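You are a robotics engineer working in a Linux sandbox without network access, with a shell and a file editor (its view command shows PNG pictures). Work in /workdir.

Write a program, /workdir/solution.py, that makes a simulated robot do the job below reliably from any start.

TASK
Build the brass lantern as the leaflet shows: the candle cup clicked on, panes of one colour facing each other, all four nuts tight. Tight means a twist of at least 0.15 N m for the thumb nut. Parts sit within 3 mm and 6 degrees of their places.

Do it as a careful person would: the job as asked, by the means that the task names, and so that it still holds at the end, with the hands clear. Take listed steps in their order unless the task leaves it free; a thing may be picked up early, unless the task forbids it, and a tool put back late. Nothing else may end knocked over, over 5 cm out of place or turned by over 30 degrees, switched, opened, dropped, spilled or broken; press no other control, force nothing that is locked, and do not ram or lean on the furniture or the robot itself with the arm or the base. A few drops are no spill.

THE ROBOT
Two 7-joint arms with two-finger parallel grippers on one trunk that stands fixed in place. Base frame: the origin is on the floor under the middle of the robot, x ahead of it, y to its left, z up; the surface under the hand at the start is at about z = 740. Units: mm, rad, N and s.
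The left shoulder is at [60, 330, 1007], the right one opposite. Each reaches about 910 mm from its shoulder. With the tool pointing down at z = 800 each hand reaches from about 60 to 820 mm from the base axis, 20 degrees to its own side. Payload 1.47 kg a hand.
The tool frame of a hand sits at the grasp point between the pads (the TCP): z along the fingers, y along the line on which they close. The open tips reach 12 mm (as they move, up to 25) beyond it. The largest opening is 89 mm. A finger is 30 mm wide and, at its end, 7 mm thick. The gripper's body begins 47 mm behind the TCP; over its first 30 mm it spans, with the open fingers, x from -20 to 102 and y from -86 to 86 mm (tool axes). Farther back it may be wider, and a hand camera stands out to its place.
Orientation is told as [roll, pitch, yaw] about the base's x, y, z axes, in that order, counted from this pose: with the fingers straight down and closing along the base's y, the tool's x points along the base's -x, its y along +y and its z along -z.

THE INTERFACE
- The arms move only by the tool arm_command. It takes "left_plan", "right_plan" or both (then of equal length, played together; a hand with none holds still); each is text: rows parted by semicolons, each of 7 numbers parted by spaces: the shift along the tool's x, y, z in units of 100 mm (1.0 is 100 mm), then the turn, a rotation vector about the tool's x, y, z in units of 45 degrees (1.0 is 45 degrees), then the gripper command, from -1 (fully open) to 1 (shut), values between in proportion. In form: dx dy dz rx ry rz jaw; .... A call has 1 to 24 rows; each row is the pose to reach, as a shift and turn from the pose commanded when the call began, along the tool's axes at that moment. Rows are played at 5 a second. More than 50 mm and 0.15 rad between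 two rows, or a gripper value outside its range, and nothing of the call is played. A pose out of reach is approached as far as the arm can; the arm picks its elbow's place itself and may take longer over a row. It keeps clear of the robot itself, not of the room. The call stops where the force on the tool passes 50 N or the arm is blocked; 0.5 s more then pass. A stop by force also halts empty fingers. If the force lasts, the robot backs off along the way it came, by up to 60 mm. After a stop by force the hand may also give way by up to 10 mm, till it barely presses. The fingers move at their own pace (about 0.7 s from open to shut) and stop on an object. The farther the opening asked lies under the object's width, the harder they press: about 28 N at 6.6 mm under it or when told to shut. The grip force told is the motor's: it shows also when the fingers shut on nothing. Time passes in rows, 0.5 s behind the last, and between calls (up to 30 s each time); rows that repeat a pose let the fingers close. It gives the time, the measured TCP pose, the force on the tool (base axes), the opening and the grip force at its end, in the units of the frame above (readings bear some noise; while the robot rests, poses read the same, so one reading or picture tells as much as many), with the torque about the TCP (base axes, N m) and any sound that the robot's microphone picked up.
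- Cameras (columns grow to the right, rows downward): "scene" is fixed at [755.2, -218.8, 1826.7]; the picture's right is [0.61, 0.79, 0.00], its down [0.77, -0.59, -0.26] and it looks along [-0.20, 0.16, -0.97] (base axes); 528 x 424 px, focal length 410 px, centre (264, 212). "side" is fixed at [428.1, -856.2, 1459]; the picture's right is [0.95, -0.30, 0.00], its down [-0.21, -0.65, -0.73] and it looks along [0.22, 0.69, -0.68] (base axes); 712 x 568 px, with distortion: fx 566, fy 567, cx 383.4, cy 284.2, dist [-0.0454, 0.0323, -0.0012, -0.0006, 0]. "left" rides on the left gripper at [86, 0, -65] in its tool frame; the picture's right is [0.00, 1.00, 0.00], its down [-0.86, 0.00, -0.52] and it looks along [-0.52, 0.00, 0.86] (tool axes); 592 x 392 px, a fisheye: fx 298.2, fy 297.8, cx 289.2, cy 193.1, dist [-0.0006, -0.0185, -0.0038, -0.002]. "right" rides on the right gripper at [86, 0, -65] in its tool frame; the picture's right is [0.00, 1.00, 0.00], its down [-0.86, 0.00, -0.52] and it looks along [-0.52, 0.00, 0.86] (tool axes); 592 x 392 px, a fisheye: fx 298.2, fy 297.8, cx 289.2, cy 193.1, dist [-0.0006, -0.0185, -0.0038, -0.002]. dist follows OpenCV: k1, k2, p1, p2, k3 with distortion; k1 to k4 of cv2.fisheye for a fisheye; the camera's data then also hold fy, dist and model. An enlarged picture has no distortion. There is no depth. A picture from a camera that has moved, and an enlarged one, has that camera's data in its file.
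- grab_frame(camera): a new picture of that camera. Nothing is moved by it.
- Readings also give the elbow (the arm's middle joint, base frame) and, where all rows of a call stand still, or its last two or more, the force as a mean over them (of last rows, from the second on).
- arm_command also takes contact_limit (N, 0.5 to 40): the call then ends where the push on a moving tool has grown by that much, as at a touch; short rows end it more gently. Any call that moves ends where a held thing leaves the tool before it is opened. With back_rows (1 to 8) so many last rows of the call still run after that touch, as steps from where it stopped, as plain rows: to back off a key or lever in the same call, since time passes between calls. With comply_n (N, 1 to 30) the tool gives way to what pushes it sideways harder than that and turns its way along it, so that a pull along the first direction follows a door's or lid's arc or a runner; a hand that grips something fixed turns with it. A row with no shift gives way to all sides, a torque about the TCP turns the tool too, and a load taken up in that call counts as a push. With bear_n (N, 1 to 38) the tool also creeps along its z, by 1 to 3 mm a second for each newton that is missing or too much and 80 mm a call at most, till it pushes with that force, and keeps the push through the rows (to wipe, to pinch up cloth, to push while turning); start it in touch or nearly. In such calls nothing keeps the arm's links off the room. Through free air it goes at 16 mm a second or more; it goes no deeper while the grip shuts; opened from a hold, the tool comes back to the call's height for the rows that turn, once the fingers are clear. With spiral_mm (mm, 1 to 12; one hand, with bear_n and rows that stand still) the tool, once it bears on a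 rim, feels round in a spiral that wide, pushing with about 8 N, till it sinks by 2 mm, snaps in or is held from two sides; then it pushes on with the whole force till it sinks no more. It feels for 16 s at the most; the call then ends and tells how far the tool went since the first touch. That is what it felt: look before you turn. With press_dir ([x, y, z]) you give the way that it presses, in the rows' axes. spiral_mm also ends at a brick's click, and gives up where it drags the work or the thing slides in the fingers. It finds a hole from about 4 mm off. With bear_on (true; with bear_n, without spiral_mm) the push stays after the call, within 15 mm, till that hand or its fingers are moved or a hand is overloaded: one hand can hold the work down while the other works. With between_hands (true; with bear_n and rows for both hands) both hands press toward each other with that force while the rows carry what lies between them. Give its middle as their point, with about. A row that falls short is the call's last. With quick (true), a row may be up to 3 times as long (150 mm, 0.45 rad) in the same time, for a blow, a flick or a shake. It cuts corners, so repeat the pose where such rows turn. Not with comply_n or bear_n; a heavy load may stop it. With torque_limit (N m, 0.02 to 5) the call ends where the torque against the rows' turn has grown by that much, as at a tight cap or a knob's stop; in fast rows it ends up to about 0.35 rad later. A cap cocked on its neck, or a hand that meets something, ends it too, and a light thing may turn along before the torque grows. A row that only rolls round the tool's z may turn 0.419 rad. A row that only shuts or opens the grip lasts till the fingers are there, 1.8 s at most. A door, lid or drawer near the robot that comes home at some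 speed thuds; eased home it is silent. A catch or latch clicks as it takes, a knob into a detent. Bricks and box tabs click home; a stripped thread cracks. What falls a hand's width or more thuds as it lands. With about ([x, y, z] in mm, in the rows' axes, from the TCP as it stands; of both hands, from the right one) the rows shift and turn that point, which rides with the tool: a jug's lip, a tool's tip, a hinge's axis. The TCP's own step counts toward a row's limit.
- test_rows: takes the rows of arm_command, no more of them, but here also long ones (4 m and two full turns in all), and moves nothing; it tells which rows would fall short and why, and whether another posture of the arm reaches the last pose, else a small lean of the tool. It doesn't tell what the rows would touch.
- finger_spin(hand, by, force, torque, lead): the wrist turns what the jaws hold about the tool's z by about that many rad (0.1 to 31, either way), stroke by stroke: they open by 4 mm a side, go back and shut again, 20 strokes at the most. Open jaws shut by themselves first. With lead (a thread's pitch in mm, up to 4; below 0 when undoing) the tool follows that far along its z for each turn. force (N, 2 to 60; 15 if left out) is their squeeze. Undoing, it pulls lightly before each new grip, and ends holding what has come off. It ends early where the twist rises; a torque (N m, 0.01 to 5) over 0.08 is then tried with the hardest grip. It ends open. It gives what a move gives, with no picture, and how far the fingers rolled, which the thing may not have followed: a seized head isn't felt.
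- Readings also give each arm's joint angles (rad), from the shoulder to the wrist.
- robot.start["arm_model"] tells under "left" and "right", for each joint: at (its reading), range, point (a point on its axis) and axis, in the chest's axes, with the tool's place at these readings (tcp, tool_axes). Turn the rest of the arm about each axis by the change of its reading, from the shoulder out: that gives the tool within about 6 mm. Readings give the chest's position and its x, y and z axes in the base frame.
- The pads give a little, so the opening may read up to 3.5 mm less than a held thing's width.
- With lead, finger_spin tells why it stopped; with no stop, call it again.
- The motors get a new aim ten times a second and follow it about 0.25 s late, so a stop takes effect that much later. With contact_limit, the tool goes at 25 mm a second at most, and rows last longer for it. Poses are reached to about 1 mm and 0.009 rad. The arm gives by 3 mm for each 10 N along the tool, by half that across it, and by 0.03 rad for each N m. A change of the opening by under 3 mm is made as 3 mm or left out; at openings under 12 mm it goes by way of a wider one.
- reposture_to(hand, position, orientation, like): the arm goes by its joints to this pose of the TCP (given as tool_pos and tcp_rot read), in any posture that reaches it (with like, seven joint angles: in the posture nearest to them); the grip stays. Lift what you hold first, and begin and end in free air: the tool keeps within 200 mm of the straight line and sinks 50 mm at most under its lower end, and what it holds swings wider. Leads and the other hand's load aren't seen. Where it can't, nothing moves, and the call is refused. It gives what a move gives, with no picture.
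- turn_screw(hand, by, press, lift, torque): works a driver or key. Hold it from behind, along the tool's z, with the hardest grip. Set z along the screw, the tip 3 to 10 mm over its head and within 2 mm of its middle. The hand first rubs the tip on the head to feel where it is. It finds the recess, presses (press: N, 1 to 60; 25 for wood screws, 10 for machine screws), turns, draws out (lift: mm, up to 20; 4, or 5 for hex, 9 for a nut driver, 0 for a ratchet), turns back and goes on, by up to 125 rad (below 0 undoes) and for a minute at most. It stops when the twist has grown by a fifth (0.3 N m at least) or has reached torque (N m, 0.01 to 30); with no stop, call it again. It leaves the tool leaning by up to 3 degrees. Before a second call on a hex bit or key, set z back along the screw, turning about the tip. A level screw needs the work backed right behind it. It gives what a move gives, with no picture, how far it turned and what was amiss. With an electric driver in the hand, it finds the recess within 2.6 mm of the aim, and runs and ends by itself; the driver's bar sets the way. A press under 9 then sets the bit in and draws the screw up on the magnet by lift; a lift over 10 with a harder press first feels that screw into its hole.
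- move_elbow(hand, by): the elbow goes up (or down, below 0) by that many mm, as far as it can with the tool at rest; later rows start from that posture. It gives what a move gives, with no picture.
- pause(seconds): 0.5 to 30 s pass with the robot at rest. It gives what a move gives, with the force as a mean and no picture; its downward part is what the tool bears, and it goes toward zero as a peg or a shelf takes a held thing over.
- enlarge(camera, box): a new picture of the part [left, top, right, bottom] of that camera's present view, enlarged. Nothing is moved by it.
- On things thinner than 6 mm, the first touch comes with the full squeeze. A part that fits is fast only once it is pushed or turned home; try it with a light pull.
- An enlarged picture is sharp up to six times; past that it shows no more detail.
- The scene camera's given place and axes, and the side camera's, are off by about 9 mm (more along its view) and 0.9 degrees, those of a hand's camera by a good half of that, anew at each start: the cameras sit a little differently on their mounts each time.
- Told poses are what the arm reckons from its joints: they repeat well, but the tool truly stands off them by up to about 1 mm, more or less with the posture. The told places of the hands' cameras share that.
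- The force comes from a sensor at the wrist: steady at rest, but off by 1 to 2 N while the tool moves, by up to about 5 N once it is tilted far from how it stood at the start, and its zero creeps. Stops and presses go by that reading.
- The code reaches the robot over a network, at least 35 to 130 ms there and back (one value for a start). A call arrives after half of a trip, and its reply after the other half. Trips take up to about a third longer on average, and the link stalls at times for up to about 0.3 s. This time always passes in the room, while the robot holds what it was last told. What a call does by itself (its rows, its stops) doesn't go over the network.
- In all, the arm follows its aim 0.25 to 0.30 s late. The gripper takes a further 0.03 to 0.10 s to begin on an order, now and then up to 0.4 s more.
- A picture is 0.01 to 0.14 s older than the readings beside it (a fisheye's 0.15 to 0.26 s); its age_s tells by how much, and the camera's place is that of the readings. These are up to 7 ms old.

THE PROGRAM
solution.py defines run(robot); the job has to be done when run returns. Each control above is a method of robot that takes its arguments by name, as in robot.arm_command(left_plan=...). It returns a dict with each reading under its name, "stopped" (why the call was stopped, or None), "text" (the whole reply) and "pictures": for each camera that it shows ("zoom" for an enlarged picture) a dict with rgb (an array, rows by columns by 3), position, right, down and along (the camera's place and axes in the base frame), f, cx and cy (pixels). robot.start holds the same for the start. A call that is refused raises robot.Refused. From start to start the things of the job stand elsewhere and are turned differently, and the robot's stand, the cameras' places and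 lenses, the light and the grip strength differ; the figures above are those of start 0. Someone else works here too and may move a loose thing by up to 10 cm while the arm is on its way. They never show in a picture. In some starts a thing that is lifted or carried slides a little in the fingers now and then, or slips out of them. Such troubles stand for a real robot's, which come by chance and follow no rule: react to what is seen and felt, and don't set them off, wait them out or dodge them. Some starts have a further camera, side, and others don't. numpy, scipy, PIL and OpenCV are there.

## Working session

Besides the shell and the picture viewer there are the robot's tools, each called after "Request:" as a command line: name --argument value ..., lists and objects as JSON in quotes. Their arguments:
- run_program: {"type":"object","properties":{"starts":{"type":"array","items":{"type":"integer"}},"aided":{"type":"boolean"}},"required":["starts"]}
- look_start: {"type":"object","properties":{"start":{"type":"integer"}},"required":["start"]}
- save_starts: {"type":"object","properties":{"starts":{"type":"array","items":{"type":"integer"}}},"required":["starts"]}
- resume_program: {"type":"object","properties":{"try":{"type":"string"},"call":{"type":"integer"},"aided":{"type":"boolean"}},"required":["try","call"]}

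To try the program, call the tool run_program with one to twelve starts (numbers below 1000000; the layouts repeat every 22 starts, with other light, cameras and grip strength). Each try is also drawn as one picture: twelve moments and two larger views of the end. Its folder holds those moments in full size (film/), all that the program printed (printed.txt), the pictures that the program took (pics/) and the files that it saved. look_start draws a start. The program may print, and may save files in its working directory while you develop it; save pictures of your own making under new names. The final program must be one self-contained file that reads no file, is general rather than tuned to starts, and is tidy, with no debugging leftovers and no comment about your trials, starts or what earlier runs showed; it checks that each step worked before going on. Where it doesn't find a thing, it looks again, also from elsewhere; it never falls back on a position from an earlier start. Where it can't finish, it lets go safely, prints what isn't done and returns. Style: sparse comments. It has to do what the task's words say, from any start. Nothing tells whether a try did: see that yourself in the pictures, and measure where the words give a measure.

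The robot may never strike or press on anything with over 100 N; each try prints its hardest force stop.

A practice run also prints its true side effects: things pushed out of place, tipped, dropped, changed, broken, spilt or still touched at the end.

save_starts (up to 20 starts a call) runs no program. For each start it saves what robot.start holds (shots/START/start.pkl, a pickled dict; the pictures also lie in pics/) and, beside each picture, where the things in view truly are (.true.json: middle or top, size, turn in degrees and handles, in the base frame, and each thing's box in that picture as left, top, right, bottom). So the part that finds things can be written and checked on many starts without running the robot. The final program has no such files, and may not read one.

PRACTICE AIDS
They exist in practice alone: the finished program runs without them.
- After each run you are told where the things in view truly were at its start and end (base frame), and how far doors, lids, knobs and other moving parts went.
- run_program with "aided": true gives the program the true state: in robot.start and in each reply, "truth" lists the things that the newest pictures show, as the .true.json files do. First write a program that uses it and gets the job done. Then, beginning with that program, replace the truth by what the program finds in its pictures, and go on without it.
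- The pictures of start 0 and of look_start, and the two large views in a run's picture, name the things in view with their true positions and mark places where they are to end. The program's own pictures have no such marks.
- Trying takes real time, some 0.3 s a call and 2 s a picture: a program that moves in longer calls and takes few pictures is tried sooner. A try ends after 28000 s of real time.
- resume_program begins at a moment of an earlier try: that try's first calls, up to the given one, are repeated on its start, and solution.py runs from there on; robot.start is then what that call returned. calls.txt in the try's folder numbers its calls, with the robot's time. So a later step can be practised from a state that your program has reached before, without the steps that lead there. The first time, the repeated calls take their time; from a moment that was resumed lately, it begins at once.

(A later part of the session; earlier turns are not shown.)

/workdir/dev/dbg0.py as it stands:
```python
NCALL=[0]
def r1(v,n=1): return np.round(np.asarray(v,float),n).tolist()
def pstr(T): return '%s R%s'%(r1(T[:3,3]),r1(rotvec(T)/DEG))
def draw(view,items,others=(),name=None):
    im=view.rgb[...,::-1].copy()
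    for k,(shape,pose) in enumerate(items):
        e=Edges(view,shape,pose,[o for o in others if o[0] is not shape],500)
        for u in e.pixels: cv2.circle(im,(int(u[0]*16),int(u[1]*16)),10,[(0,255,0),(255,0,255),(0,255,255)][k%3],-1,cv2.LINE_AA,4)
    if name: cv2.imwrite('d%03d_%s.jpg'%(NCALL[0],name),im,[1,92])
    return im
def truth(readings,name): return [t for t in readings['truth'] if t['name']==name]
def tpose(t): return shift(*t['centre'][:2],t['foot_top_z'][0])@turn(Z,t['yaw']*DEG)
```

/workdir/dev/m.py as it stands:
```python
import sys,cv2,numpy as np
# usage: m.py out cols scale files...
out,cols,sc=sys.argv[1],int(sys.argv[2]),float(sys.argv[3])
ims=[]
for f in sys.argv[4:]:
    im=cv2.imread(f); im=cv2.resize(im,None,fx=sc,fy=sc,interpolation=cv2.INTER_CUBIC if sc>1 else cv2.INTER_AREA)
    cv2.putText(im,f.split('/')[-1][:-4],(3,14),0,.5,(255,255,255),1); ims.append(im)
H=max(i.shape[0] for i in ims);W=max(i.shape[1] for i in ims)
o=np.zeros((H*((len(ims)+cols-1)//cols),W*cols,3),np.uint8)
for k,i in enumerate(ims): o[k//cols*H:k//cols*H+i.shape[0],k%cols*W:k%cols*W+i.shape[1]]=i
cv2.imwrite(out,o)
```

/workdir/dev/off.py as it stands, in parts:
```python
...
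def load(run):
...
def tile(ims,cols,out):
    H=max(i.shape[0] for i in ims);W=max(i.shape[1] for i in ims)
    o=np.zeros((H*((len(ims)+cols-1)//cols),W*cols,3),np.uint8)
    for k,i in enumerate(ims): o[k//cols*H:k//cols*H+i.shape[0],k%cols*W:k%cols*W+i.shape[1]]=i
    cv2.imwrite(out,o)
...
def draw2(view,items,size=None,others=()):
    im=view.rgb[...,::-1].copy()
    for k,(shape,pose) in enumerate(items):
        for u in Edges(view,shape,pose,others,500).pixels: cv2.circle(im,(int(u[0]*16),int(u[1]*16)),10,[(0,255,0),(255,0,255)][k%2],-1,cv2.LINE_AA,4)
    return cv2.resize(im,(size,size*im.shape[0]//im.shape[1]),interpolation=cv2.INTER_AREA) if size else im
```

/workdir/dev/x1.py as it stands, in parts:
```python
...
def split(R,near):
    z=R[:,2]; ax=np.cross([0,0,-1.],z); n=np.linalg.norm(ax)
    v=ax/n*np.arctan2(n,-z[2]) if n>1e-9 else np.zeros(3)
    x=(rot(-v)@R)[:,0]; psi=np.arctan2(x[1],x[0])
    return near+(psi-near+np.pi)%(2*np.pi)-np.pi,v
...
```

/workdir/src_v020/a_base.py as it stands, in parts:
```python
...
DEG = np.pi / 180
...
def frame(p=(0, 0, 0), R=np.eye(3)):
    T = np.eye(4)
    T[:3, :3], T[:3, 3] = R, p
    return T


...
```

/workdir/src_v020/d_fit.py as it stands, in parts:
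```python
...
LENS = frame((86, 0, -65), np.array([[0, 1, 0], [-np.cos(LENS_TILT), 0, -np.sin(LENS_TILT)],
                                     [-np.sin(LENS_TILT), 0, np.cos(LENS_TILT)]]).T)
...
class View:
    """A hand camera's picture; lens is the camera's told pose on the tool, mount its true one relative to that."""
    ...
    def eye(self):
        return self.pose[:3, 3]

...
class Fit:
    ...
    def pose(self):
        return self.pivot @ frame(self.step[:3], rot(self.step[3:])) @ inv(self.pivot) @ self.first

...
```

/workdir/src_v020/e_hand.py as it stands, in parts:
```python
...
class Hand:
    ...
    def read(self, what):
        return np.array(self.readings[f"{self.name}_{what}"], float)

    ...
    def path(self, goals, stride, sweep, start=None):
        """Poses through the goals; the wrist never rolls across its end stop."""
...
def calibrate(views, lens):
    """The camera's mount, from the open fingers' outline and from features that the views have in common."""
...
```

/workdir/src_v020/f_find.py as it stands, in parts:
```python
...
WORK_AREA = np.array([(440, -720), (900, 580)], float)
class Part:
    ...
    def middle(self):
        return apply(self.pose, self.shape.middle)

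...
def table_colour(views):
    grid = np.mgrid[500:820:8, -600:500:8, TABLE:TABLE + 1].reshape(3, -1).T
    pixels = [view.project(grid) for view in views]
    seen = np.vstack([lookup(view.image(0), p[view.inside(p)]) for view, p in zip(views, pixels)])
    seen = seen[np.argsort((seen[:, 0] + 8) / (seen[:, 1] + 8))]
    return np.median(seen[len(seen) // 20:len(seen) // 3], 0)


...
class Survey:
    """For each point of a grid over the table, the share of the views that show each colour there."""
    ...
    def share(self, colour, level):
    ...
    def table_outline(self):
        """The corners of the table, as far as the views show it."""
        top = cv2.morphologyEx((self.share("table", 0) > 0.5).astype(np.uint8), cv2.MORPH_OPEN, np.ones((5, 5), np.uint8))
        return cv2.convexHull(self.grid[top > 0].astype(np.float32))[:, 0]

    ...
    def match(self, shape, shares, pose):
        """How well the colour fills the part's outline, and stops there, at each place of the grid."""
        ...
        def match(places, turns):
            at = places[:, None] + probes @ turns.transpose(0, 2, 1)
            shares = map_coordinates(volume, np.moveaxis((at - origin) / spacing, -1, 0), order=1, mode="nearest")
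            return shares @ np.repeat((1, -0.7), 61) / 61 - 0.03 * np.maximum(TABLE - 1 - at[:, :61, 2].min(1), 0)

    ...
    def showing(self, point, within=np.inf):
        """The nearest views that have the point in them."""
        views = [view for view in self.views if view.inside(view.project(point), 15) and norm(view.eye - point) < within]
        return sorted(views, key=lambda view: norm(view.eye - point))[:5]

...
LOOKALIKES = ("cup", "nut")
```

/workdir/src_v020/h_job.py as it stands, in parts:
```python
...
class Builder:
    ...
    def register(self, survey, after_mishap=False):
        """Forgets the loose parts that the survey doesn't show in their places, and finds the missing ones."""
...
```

Request:
run_program --starts '[52,53,54]'

```text
start 52: the program ran to its end; ended at 1732 s after 543 calls; force stops 0; side effects: none; picture: runs/021_start52/film.png
truly, at the start (base frame, mm): lantern foot middle [702.0, 4.0, 816.0], turned 145.0 degrees; short candle middle [604.0, -188.0, 779.0], turned -75.0 degrees; corner post middle [720.0, -243.0, 804.0], turned -90.0 degrees; pierced panel middle [555.0, 209.0, 767.0], turned -96.0 degrees; orange pane middle [565.0, 329.0, 785.0], turned -96.0 degrees; corner post middle [720.0, -177.0, 804.0], turned -90.0 degrees; pierced panel middle [621.0, 203.0, 767.0], turned -96.0 degrees; blue pane middle [634.0, 322.0, 785.0], turned -96.0 degrees; corner post middle [650.0, -177.0, 804.0], turned -90.0 degrees; pierced panel middle [687.0, 196.0, 767.0], turned -96.0 degrees; orange pane middle [697.0, 316.0, 785.0], turned -96.0 degrees; corner post middle [650.0, -243.0, 804.0], turned -90.0 degrees; pierced panel middle [753.0, 190.0, 767.0], turned -96.0 degrees; blue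 pane middle [762.0, 310.0, 785.0], turned -96.0 degrees; domed roof middle [669.0, -390.0, 786.0], turned -176.0 degrees; candle cup middle [553.0, -204.0, 762.0], turned -92.0 degrees
truly, at the end (base frame, mm): lantern foot middle [567.0, 2.0, 816.0], turned 144.0 degrees; short candle middle [567.0, 2.0, 806.0], turned -22.0 degrees; corner post middle [497.0, -8.0, 819.0], turned -39.0 degrees; pierced panel middle [527.0, 32.0, 782.0], turned 54.0 degrees; orange pane middle [536.0, -38.0, 836.0], turned 144.0 degrees; corner post middle [577.0, -68.0, 819.0], turned -37.0 degrees; pierced panel middle [536.0, -38.0, 782.0], turned -36.0 degrees; blue pane middle [526.0, 32.0, 836.0], turned -126.0 degrees; corner post middle [637.0, 13.0, 819.0], turned -34.0 degrees; pierced panel middle [607.0, -28.0, 782.0], turned 54.0 degrees; orange pane middle [596.0, 43.0, 836.0], turned 143.0 degrees; corner post middle [556.0, 72.0, 819.0], turned -36.0 degrees; pierced panel middle [596.0, 43.0, 782.0], turned 143.0 degrees; blue pane middle [607.0, -28.0, 836.0], turned -127.0 degrees; domed roof middle [567.0, 3.0, 911.0], turned -127.0 degrees; candle cup middle [567.0, 2.0, 778.0], turned -114.0 degrees
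The lantern is built.

start 53: the program ran to its end; ended at 1944 s after 659 calls; force stops 0; side effects: none; picture: runs/021_start53/film.png
truly, at the start (base frame, mm): lantern foot middle [736.0, -9.0, 816.0], turned 173.0 degrees; short candle middle [603.0, -170.0, 779.0], turned -79.0 degrees; corner post middle [720.0, -243.0, 804.0], turned -90.0 degrees; pierced panel middle [549.0, 172.0, 767.0], turned -87.0 degrees; orange pane middle [541.0, 292.0, 785.0], turned -87.0 degrees; corner post middle [720.0, -177.0, 804.0], turned -90.0 degrees; pierced panel middle [615.0, 176.0, 767.0], turned -87.0 degrees; blue pane middle [610.0, 296.0, 785.0], turned -87.0 degrees; corner post middle [650.0, -177.0, 804.0], turned -90.0 degrees; pierced panel middle [681.0, 179.0, 767.0], turned -87.0 degrees; orange pane middle [672.0, 299.0, 785.0], turned -87.0 degrees; corner post middle [650.0, -243.0, 804.0], turned -90.0 degrees; pierced panel middle [747.0, 183.0, 767.0], turned -87.0 degrees; blue pane middle [738.0, 303.0, 785.0], turned -87.0 degrees; domed roof middle [707.0, -417.0, 786.0], turned -150.0 degrees; candle cup middle [523.0, -244.0, 762.0], turned 119.0 degrees
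truly, at the end (base frame, mm): lantern foot middle [571.0, -13.0, 816.0], turned 147.0 degrees; short candle middle [571.0, -13.0, 806.0], turned -55.0 degrees; corner post middle [502.0, -28.0, 819.0], turned -33.0 degrees; pierced panel middle [529.0, 14.0, 782.0], turned -123.0 degrees; orange pane middle [544.0, -55.0, 836.0], turned -33.0 degrees; corner post middle [586.0, -82.0, 819.0], turned -33.0 degrees; pierced panel middle [544.0, -56.0, 782.0], turned -33.0 degrees; blue pane middle [530.0, 14.0, 836.0], turned -123.0 degrees; corner post middle [641.0, 2.0, 819.0], turned -33.0 degrees; pierced panel middle [613.0, -40.0, 782.0], turned 57.0 degrees; orange pane middle [598.0, 29.0, 836.0], turned -33.0 degrees; corner post middle [557.0, 56.0, 819.0], turned -32.0 degrees; pierced panel middle [598.0, 29.0, 782.0], turned -33.0 degrees; blue pane middle [613.0, -40.0, 836.0], turned -123.0 degrees; domed roof middle [571.0, -13.0, 911.0], turned -123.0 degrees; candle cup middle [571.0, -13.0, 778.0], turned 146.0 degrees
Gave up: the nut can't be gripped or pushed.
Not fitted: nut.

start 54: the program ran to its end; ended at 872 s after 457 calls; force stops 0; side effects: lamp fret3 is still touched; picture: runs/021_start54/film.png
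truly, at the start (base frame, mm): lantern foot middle [712.0, -20.0, 816.0], turned -74.0 degrees; short candle middle [609.0, -155.0, 779.0], turned -70.0 degrees; corner post middle [720.0, -243.0, 804.0], turned -90.0 degrees; pierced panel middle [542.0, 196.0, 767.0], turned -86.0 degrees; orange pane middle [531.0, 315.0, 785.0], turned -86.0 degrees; corner post middle [720.0, -177.0, 804.0], turned -90.0 degrees; pierced panel middle [608.0, 201.0, 767.0], turned -86.0 degrees; blue pane middle [600.0, 320.0, 785.0], turned -86.0 degrees; corner post middle [650.0, -177.0, 804.0], turned -90.0 degrees; pierced panel middle [674.0, 206.0, 767.0], turned -86.0 degrees; orange pane middle [663.0, 325.0, 785.0], turned -86.0 degrees; corner post middle [650.0, -243.0, 804.0], turned -90.0 degrees; pierced panel middle [739.0, 211.0, 767.0], turned -86.0 degrees; blue pane middle [728.0, 331.0, 785.0], turned -86.0 degrees; domed roof middle [645.0, -376.0, 786.0], turned -98.0 degrees; candle cup middle [560.0, -180.0, 762.0], turned -90.0 degrees
truly, at the end (base frame, mm): lantern foot middle [566.0, -9.0, 816.0], turned -72.0 degrees; short candle middle [566.0, -9.0, 806.0], turned -97.0 degrees; corner post middle [503.0, 22.0, 819.0], turned -71.0 degrees; pierced panel middle [550.0, 38.0, 782.0], turned -162.0 degrees; orange pane middle [522.0, 327.0, 785.0], turned -90.0 degrees; corner post middle [534.0, -72.0, 819.0], turned -71.0 degrees; pierced panel middle [519.0, -25.0, 782.0], turned -72.0 degrees; blue pane middle [588.0, 328.0, 785.0], turned -90.0 degrees; corner post middle [629.0, -41.0, 819.0], turned -74.0 degrees; pierced panel middle [582.0, -56.0, 782.0], turned 19.0 degrees; orange pane middle [650.0, 328.0, 785.0], turned -90.0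 degrees; corner post middle [598.0, 54.0, 819.0], turned -71.0 degrees; pierced panel middle [321.0, 424.0, 976.0], turned 29.0 degrees; blue pane middle [717.0, 328.0, 785.0], turned -90.0 degrees; domed roof middle [645.0, -376.0, 786.0], turned -98.0 degrees; candle cup middle [566.0, -9.0, 778.0], turned -117.0 degrees
Gave up: the panel is not seen in the fingers.
Gave up: the panel is not seen in the fingers.
Not fitted: panel, pane, pane, pane, pane, roof, nut, nut, nut, nut.
```

```bash
cd /workdir; ls runs/021_start54 runs/021_start54/film; ls runs/021_start54/pics | wc -l; tail -5 runs/021_start54/calls.txt | cut -c1-300; cat runs/021_start53/printed.txt
```

```text
runs/021_start54:
calls.txt
film
film.png
pics
printed.txt
solution.py

runs/021_start54/film:
00_0s.png
01_31s.png
02_76s.png
03_126s.png
04_161s.png
05_201s.png
06_283s.png
07_356s.png
08_443s.png
09_557s.png
10_771s.png
11_872s.png
258
453 861.2 s arm_command
454 862.8 s arm_command
455 862.9 s enlarge
456 867.6 s arm_command
457 872.0 s arm_command
Gave up: the nut can't be gripped or pushed.
Not fitted: nut.
```

View /workdir/runs/021_start54/film.png

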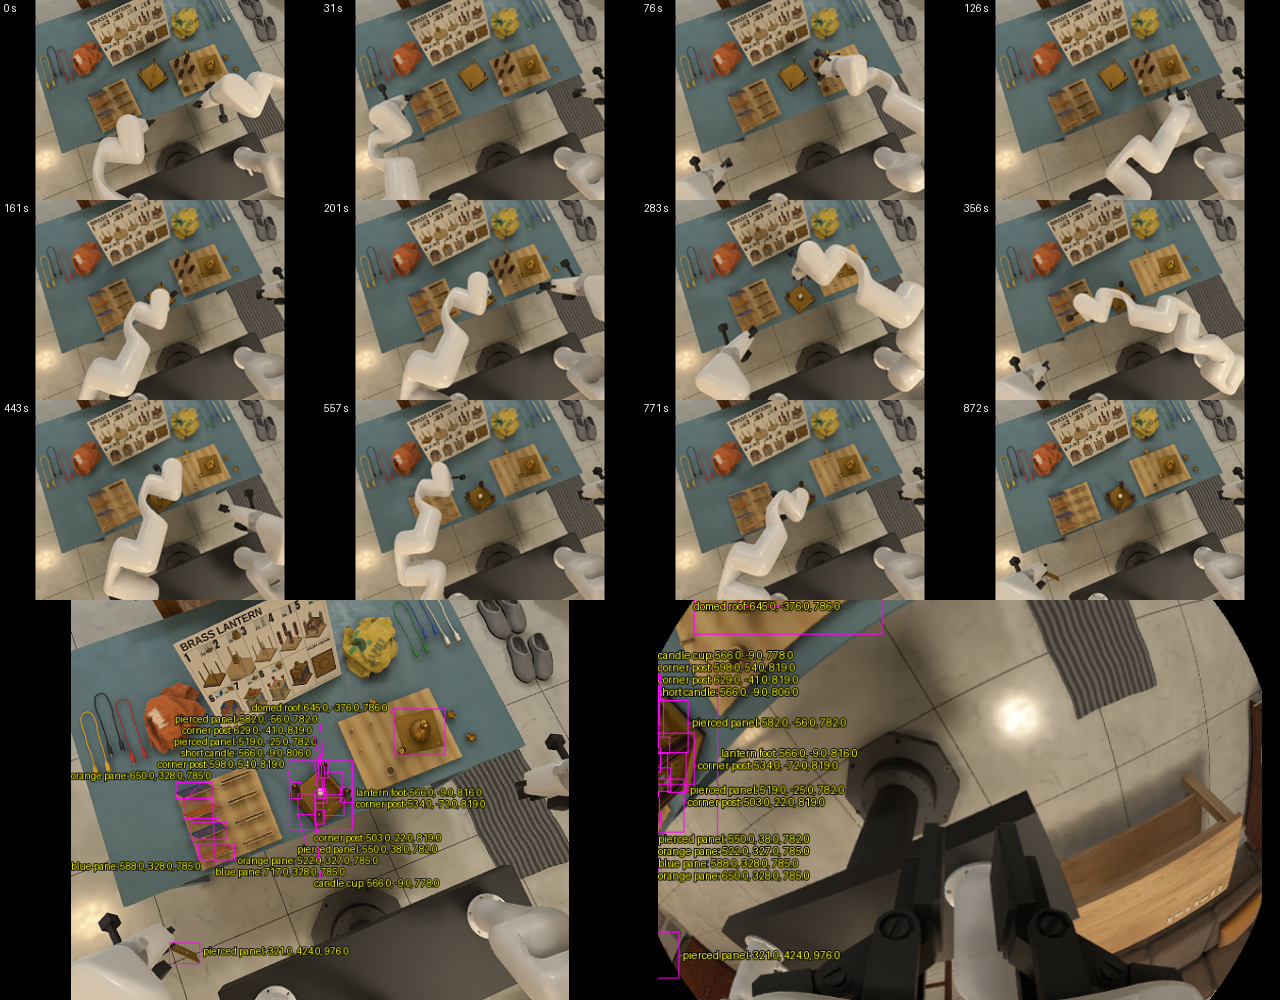

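View /workdir/runs/021_start53/film.png

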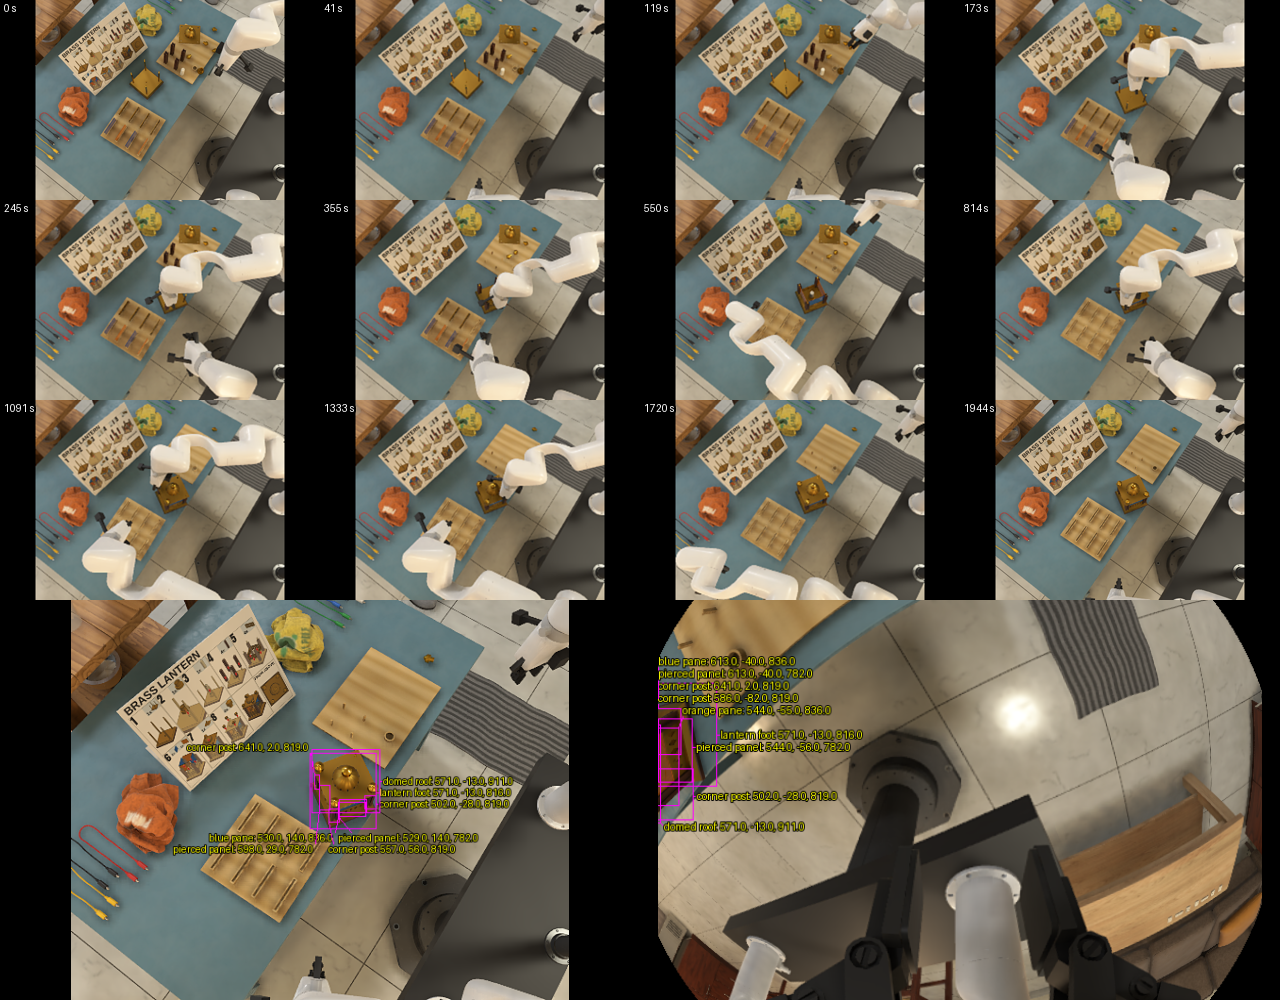

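```bash
cd /workdir; ls runs/021_start54/pics/*.png | sed 's/.*\///' | tr '\n' ' ' | cut -c1-3000; echo; ls runs/021_start53/pics/*.png | sed 's/.*\///' | tail -100 | tr '\n' ' '; awk '{print $1,$2,$4}' runs/021_start54/calls.txt | sed -n 230,330p | tr '\n' ';'
```

```text
000_left.png 000_right.png 000_scene.png 000_side.png 009_left.png 013_left.png 015_left.png 019_left.png 022_left.png 026_right.png 029_right.png 031_right.png 035_right.png 038_right.png 042_right.png 045_zoom.png 052_zoom.png 060_zoom.png 067_zoom.png 076_left.png 079_zoom.png 086_zoom.png 088_zoom.png 092_zoom.png 100_zoom.png 101_zoom.png 104_zoom.png 111_zoom.png 113_zoom.png 117_zoom.png 123_zoom.png 124_zoom.png 129_zoom.png 136_zoom.png 138_zoom.png 145_zoom.png 146_zoom.png 148_zoom.png 155_zoom.png 156_zoom.png 162_zoom.png 163_zoom.png 166_zoom.png 172_zoom.png 173_zoom.png 180_zoom.png 181_zoom.png 183_zoom.png 190_zoom.png 191_zoom.png 197_zoom.png 198_zoom.png 202_zoom.png 208_zoom.png 210_zoom.png 213_zoom.png 214_zoom.png 219_zoom.png 220_zoom.png 225_zoom.png 231_zoom.png 233_zoom.png 236_zoom.png 237_zoom.png 242_zoom.png 243_zoom.png 245_zoom.png 252_zoom.png 253_zoom.png 257_zoom.png 258_zoom.png 262_zoom.png 263_zoom.png 266_zoom.png 277_left.png 279_left.png 281_left.png 283_left.png 287_zoom.png 296_left.png 298_left.png 301_left.png 303_left.png 306_zoom.png 319_left.png 321_left.png 323_left.png 325_left.png 329_zoom.png 340_left.png 342_left.png 344_left.png 346_left.png 349_zoom.png 362_left.png 364_left.png 366_left.png 369_left.png 371_zoom.png 380_zoom.png 386_zoom.png 396_zoom.png 401_zoom.png 406_zoom.png 411_zoom.png 419_zoom.png 423_zoom.png 431_zoom.png 436_zoom.png 442_zoom.png 448_zoom.png 452_zoom.png 455_zoom.png 458_zoom.png 461_zoom.png 463_zoom.png 466_zoom.png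 469_zoom.png 472_zoom.png 475_zoom.png 478_zoom.png 481_zoom.png 484_zoom.png 487_zoom.png 490_zoom.png 493_zoom.png 497_zoom.png 500_zoom.png 503_zoom.png 

372_zoom.png 374_zoom.png 380_zoom.png 382_zoom.png 389_zoom.png 396_zoom.png 405_zoom.png 412_zoom.png 414_zoom.png 422_zoom.png 424_zoom.png 425_zoom.png 439_zoom.png 441_zoom.png 443_zoom.png 450_right.png 452_right.png 454_right.png 456_right.png 458_zoom.png 466_zoom.png 473_zoom.png 475_zoom.png 481_zoom.png 482_zoom.png 483_zoom.png 493_zoom.png 494_zoom.png 496_zoom.png 502_zoom.png 510_zoom.png 518_zoom.png 525_zoom.png 531_zoom.png 532_zoom.png 533_zoom.png 544_zoom.png 545_zoom.png 548_left.png 550_left.png 552_left.png 554_left.png 557_zoom.png 561_left.png 563_left.png 565_left.png 567_left.png 582_left.png 584_left.png 586_left.png 588_left.png 591_zoom.png 593_left.png 595_left.png 597_left.png 599_left.png 601_zoom.png 605_left.png 607_left.png 609_left.png 611_left.png 614_left.png 616_left.png 618_left.png 620_left.png 623_zoom.png 632_left.png 634_left.png 636_left.png 639_left.png 641_zoom.png 644_left.png 646_left.png 648_left.png 650_left.png 653_left.png 655_left.png 657_left.png 659_left.png 661_zoom.png 669_left.png 671_left.png 674_left.png 676_left.png 679_left.png 681_left.png 683_left.png 685_left.png 687_zoom.png 690_zoom.png 692_zoom.png 699_left.png 701_left.png 703_left.png 705_left.png 708_zoom.png 710_left.png 713_left.png 715_left.png 717_left.png 230 459.7 enlarge;231 460.8 arm_command;232 463.6 arm_command;233 464.8 arm_command;234 465.9 arm_command;235 467.6 arm_command;236 468.4 arm_command;237 469.4 arm_command;238 470.8 arm_command;239 473.8 arm_command;240 473.9 grab_frame;241 478.4 arm_command;242 478.4 grab_frame;243 483.1 arm_command;244 483.1 grab_frame;245 487.6 arm_command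;246 487.6 grab_frame;247 500.5 arm_command;248 504.9 arm_command;249 505.0 enlarge;250 506.0 arm_command;251 508.8 arm_command;252 510.2 arm_command;253 511.2 arm_command;254 512.4 arm_command;255 514.2 arm_command;256 515.5 arm_command;257 517.7 arm_command;258 517.7 grab_frame;259 522.2 arm_command;260 522.2 grab_frame;261 526.9 arm_command;262 527.0 grab_frame;263 531.4 arm_command;264 531.4 grab_frame;265 539.8 arm_command;266 544.4 arm_command;267 544.4 enlarge;268 545.5 arm_command;269 548.3 arm_command;270 549.8 arm_command;271 550.8 arm_command;272 551.8 arm_command;273 552.8 arm_command;274 553.6 arm_command;275 556.6 arm_command;276 557.8 arm_command;277 559.0 arm_command;278 561.3 arm_command;279 561.3 grab_frame;280 565.8 arm_command;281 565.8 grab_frame;282 570.5 arm_command;283 570.5 grab_frame;284 575.0 arm_command;285 575.0 grab_frame;286 583.3 arm_command;287 587.9 arm_command;288 588.0 enlarge;289 589.1 arm_command;290 591.8 arm_command;291 593.3 arm_command;292 594.3 arm_command;293 595.5 arm_command;294 596.7 arm_command;295 597.5 arm_command;296 598.7 arm_command;297 599.9 arm_command;298 602.1 arm_command;299 602.1 grab_frame;300 606.6 arm_command;301 606.6 grab_frame;302 611.3 arm_command;303 611.3 grab_frame;304 615.8 arm_command;305 615.8 grab_frame;306 621.3 arm_command;307 621.4 enlarge;308 622.4 arm_command;309 625.2 arm_command;310 626.8 arm_command;311 627.8 arm_command;312 628.8 arm_command;313 630.0 arm_command;314 631.6 arm_command;315 632.4 arm_command;316 633.6 arm_command;317 634.8 arm_command;318 639.5 arm_command;319 644.1 arm_command;320 644.1 grab_frame;321 648.5 arm_command;322 648.6 grab_frame;323 653.2 arm_command;324 653.3 grab_frame;325 657.7 arm_command;326 657.8 grab_frame;327 664.1 arm_command;328 664.2 enlarge;329 665.3 arm_command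;330 668.1 arm_command;
```

```bash
cd /workdir; P=runs/021_start54/pics; python3 dev/m.py v/a.jpg 4 0.62 $P/2{66,77,79,87}_*.png $P/{306,329,349,371,380,386,396,455}_*.png; P=runs/021_start53/pics; python3 dev/m.py v/b.jpg 4 0.62 $P/{544,545,548,550,557,561,591,601,623,641,661,687}_*.png
```

```text
(no output)
```

View /workdir/v/a.jpg

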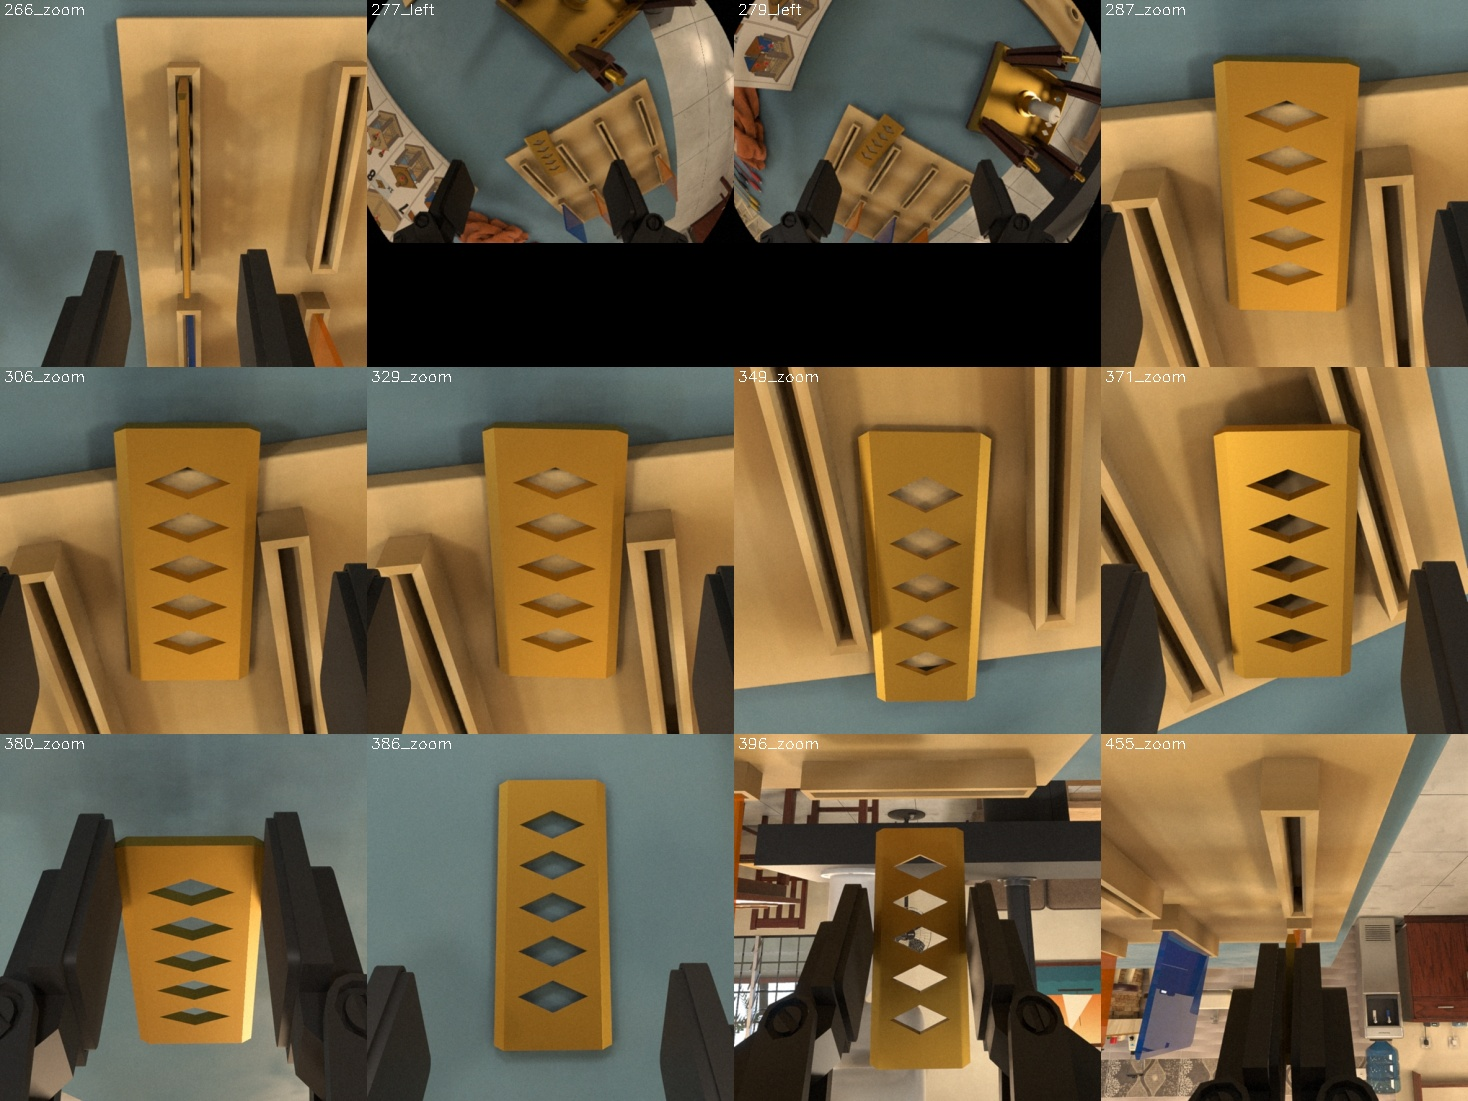

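View /workdir/v/b.jpg

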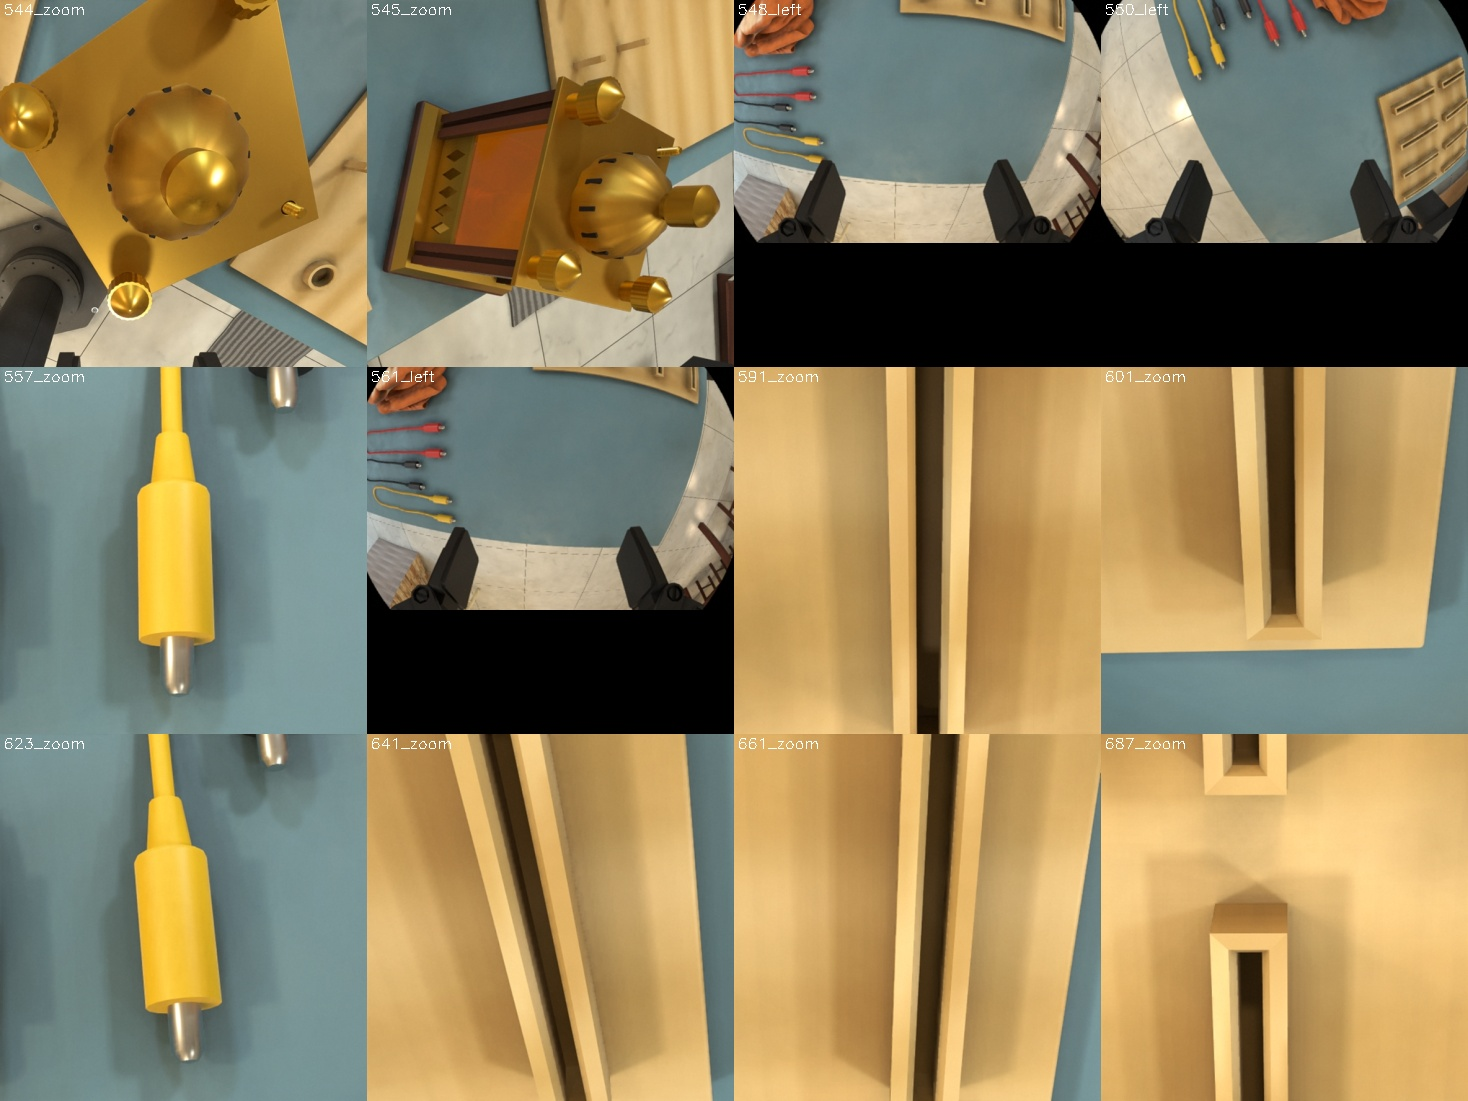

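```bash
cd /workdir; cat > dev/t35.py <<'EOF'
exec(open('/workdir/dev/off.py').read())
def readpic(f):
    d=json.load(open(f[:-3]+'json')); d['rgb']=cv2.imread(f)[...,::-1].copy()
    for k in('position','right','down','along','dist'):
        if k in d: d[k]=np.array(d[k])
    return d
def first_views(run):
    fs=[f for f in sorted(glob.glob(f'/workdir/runs/{run}/pics/*.png'),key=lambda f:int(f.split('/')[-1].split('_')[0])) if '/000_' not in f and 'zoom' not in f][:11]
    cache=f'/workdir/runs/{run}/mounts.pkl'; M=pickle.load(open(cache,'rb')) if os.path.exists(cache) else {}
    views=[]
    for name in('left','right'):
        own=[View(readpic(f),LENS,np.eye(4)) for f in fs if name in f]
        if name not in M: M[name]=calibrate(own,LENS)
        table=None
        for v in own: v.pose=v.told@M[name]
        table=table_colour(own)
        for v in own: v.table=table
        views+=own
    pickle.dump(M,open(cache,'wb')); return views
def stock(run):
    views=first_views(run); b=Builder.__new__(Builder); b.parts=[]; b.refuted=[]; b.hands=[]; s=Survey(views,WORK_AREA); b.outline=s.table_outline()
    return b,s
if __name__=='__main__':
  for run in sys.argv[1:]:
    b,s=stock(run); adm=b.admit
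    def a(found):
        for p in sorted(found,key=lambda p:-p.score):
            if p.kind in LOOKALIKES: print('  ',p.kind,r1(p.middle,0),'%.2f'%p.score,'tilt %.0f'%(np.arccos(p.pose[2,2])/DEG),len(s.showing(p.middle)))
        adm(found)
    b.admit=a; b.register(s); print(run,[(p.kind,round(float(p.score),2)) for p in b.parts]); print(r1(b.outline,0))
    tile([draw2(v,[(p.shape,p.pose) for p in b.parts if p.kind in LOOKALIKES]) for v in s.views[5:]],3,'/workdir/v/a.jpg')
EOF
time python3 dev/t35.py 021_start53
```

```text
   cup [522.0, -245.0, 762.0] 0.87 tilt 2 5
   nut [591.0, -412.0, 762.0] 0.83 tilt 90 5
   nut [523.0, -402.0, 761.0] 0.74 tilt 90 4
   nut [601.0, -532.0, 753.0] 0.66 tilt 90 4
   nut [524.0, -243.0, 767.0] 0.60 tilt 152 5
   cup [598.0, -527.0, 753.0] 0.46 tilt 0 4
   cup [900.0, -287.0, 761.0] 0.43 tilt 91 5
   nut [890.0, -303.0, 751.0] 0.40 tilt 90 5
021_start53 [('board', 0.89), ('rack', 0.7), ('foot', 0.79), ('roof', 0.92), ('post', 0.86), ('post', 0.85), ('post', 0.85), ('post', 0.84), ('candle', 1.02), ('pane', 0.81), ('pane', 0.78), ('pane', 0.83), ('pane', 0.72), ('panel', 0.7), ('panel', 0.69), ('panel', 0.67), ('panel', 0.64), ('cup', 0.87), ('nut', 0.83), ('nut', 0.74), ('nut', 0.66), ('nut', 0.4)]
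[[899.0, 540.0], [884.0, 579.0], [488.0, 579.0], [485.0, 462.0], [485.0, -675.0], [863.0, -678.0], [899.0, -678.0]]
real	0m19.407s
user	0m21.053s
sys	0m0.174s
```

View /workdir/v/a.jpg

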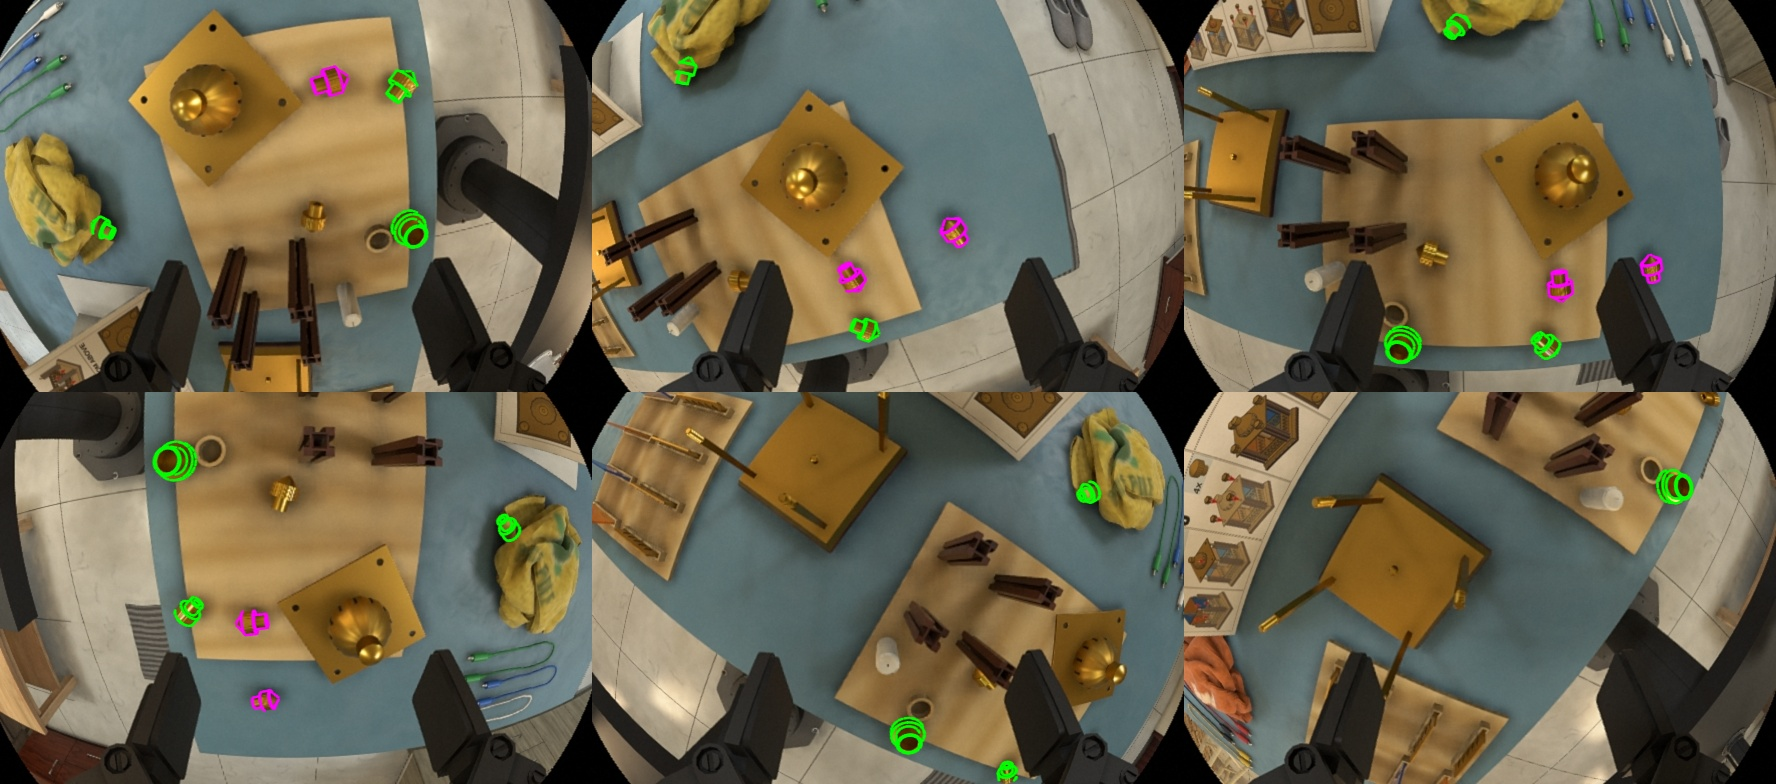

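```bash
cd /workdir; cat > dev/t36.py <<'EOF'
__name__='x'; exec(open('/workdir/dev/t35.py').read())
b,s=stock(sys.argv[1]); c=Survey.confirm
def cf(self,g,k):
    r=c(self,g,k)
    if g[0].kind in LOOKALIKES: print(g[0].kind,r1(g[0].middle,0),'match %.2f'%self.match(g[0].shape,lambda l:self.share('brass',l),frame(-g[0].middle*[1,1,0])@g[0].pose)[tuple(np.round((g[0].middle[:2]-self.grid[0,0])/3).astype(int))],r and (r1(r.middle,0),round(float(r.score),2)))
    return r
Survey.confirm=cf
b.register(s)
pal=np.array([(0,0,0),(90,90,90),(0,200,255),(0,100,255),(40,40,120),(255,255,255),(255,0,0),(120,170,200),(100,130,60)],np.uint8)
tile([pal[l] for l in s.labels[5:]],3,'/workdir/v/a.jpg')
EOF
time python3 dev/t36.py 021_start53
```

```text
cup [524.0, -243.0, 759.0] match 0.64 ([522.0, -245.0, 762.0], 0.55)
cup [593.0, -414.0, 768.0] match 0.47 None
cup [530.0, -402.0, 766.0] match 0.41 None
cup [629.0, -279.0, 762.0] match 0.40 None
cup [599.0, -525.0, 754.0] match 0.34 ([598.0, -527.0, 753.0], 0.27)
cup [887.0, -300.0, 759.0] match 0.53 None
cup [890.0, -342.0, 759.0] match 0.50 None
cup [890.0, -354.0, 759.0] match 0.45 None
cup [884.0, -312.0, 759.0] match 0.35 None
cup [521.0, -405.0, 764.0] match 0.35 None
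cup [533.0, -234.0, 764.0] match 0.43 None
cup [539.0, 174.0, 767.0] match 0.20 None
cup [536.0, 150.0, 766.0] match 0.14 None
cup [584.0, -414.0, 768.0] match 0.34 None
cup [620.0, -285.0, 768.0] match 0.32 None
nut [587.0, -411.0, 761.0] match 0.70 ([591.0, -412.0, 762.0], 0.48)
nut [521.0, -402.0, 757.0] match 0.68 ([523.0, -402.0, 761.0], 0.4)
nut [599.0, -528.0, 752.0] match 0.58 ([601.0, -532.0, 752.0], 0.33)
nut [527.0, -246.0, 759.0] match 0.57 ([524.0, -243.0, 767.0], 0.32)
nut [620.0, -279.0, 761.0] match 0.55 None
nut [539.0, 180.0, 763.0] match 0.37 None
nut [893.0, -339.0, 752.0] match 0.68 None
nut [539.0, 141.0, 760.0] match 0.14 None
nut [893.0, -351.0, 752.0] match 0.56 None
nut [893.0, -303.0, 752.0] match 0.60 ([890.0, -303.0, 752.0], 0.26)
nut [539.0, 171.0, 763.0] match 0.36 None
nut [536.0, 210.0, 763.0] match 0.28 None
nut [515.0, -252.0, 757.0] match 0.47 None
nut [890.0, 543.0, 752.0] match 0.29 None
nut [749.0, 198.0, 757.0] match 0.37 None
nut [530.0, -231.0, 757.0] match 0.44 None
nut [890.0, -288.0, 757.0] match 0.51 None
nut [530.0, -255.0, 757.0] match 0.51 None
real	0m17.377s
user	0m17.464s
sys	0m0.112s
```

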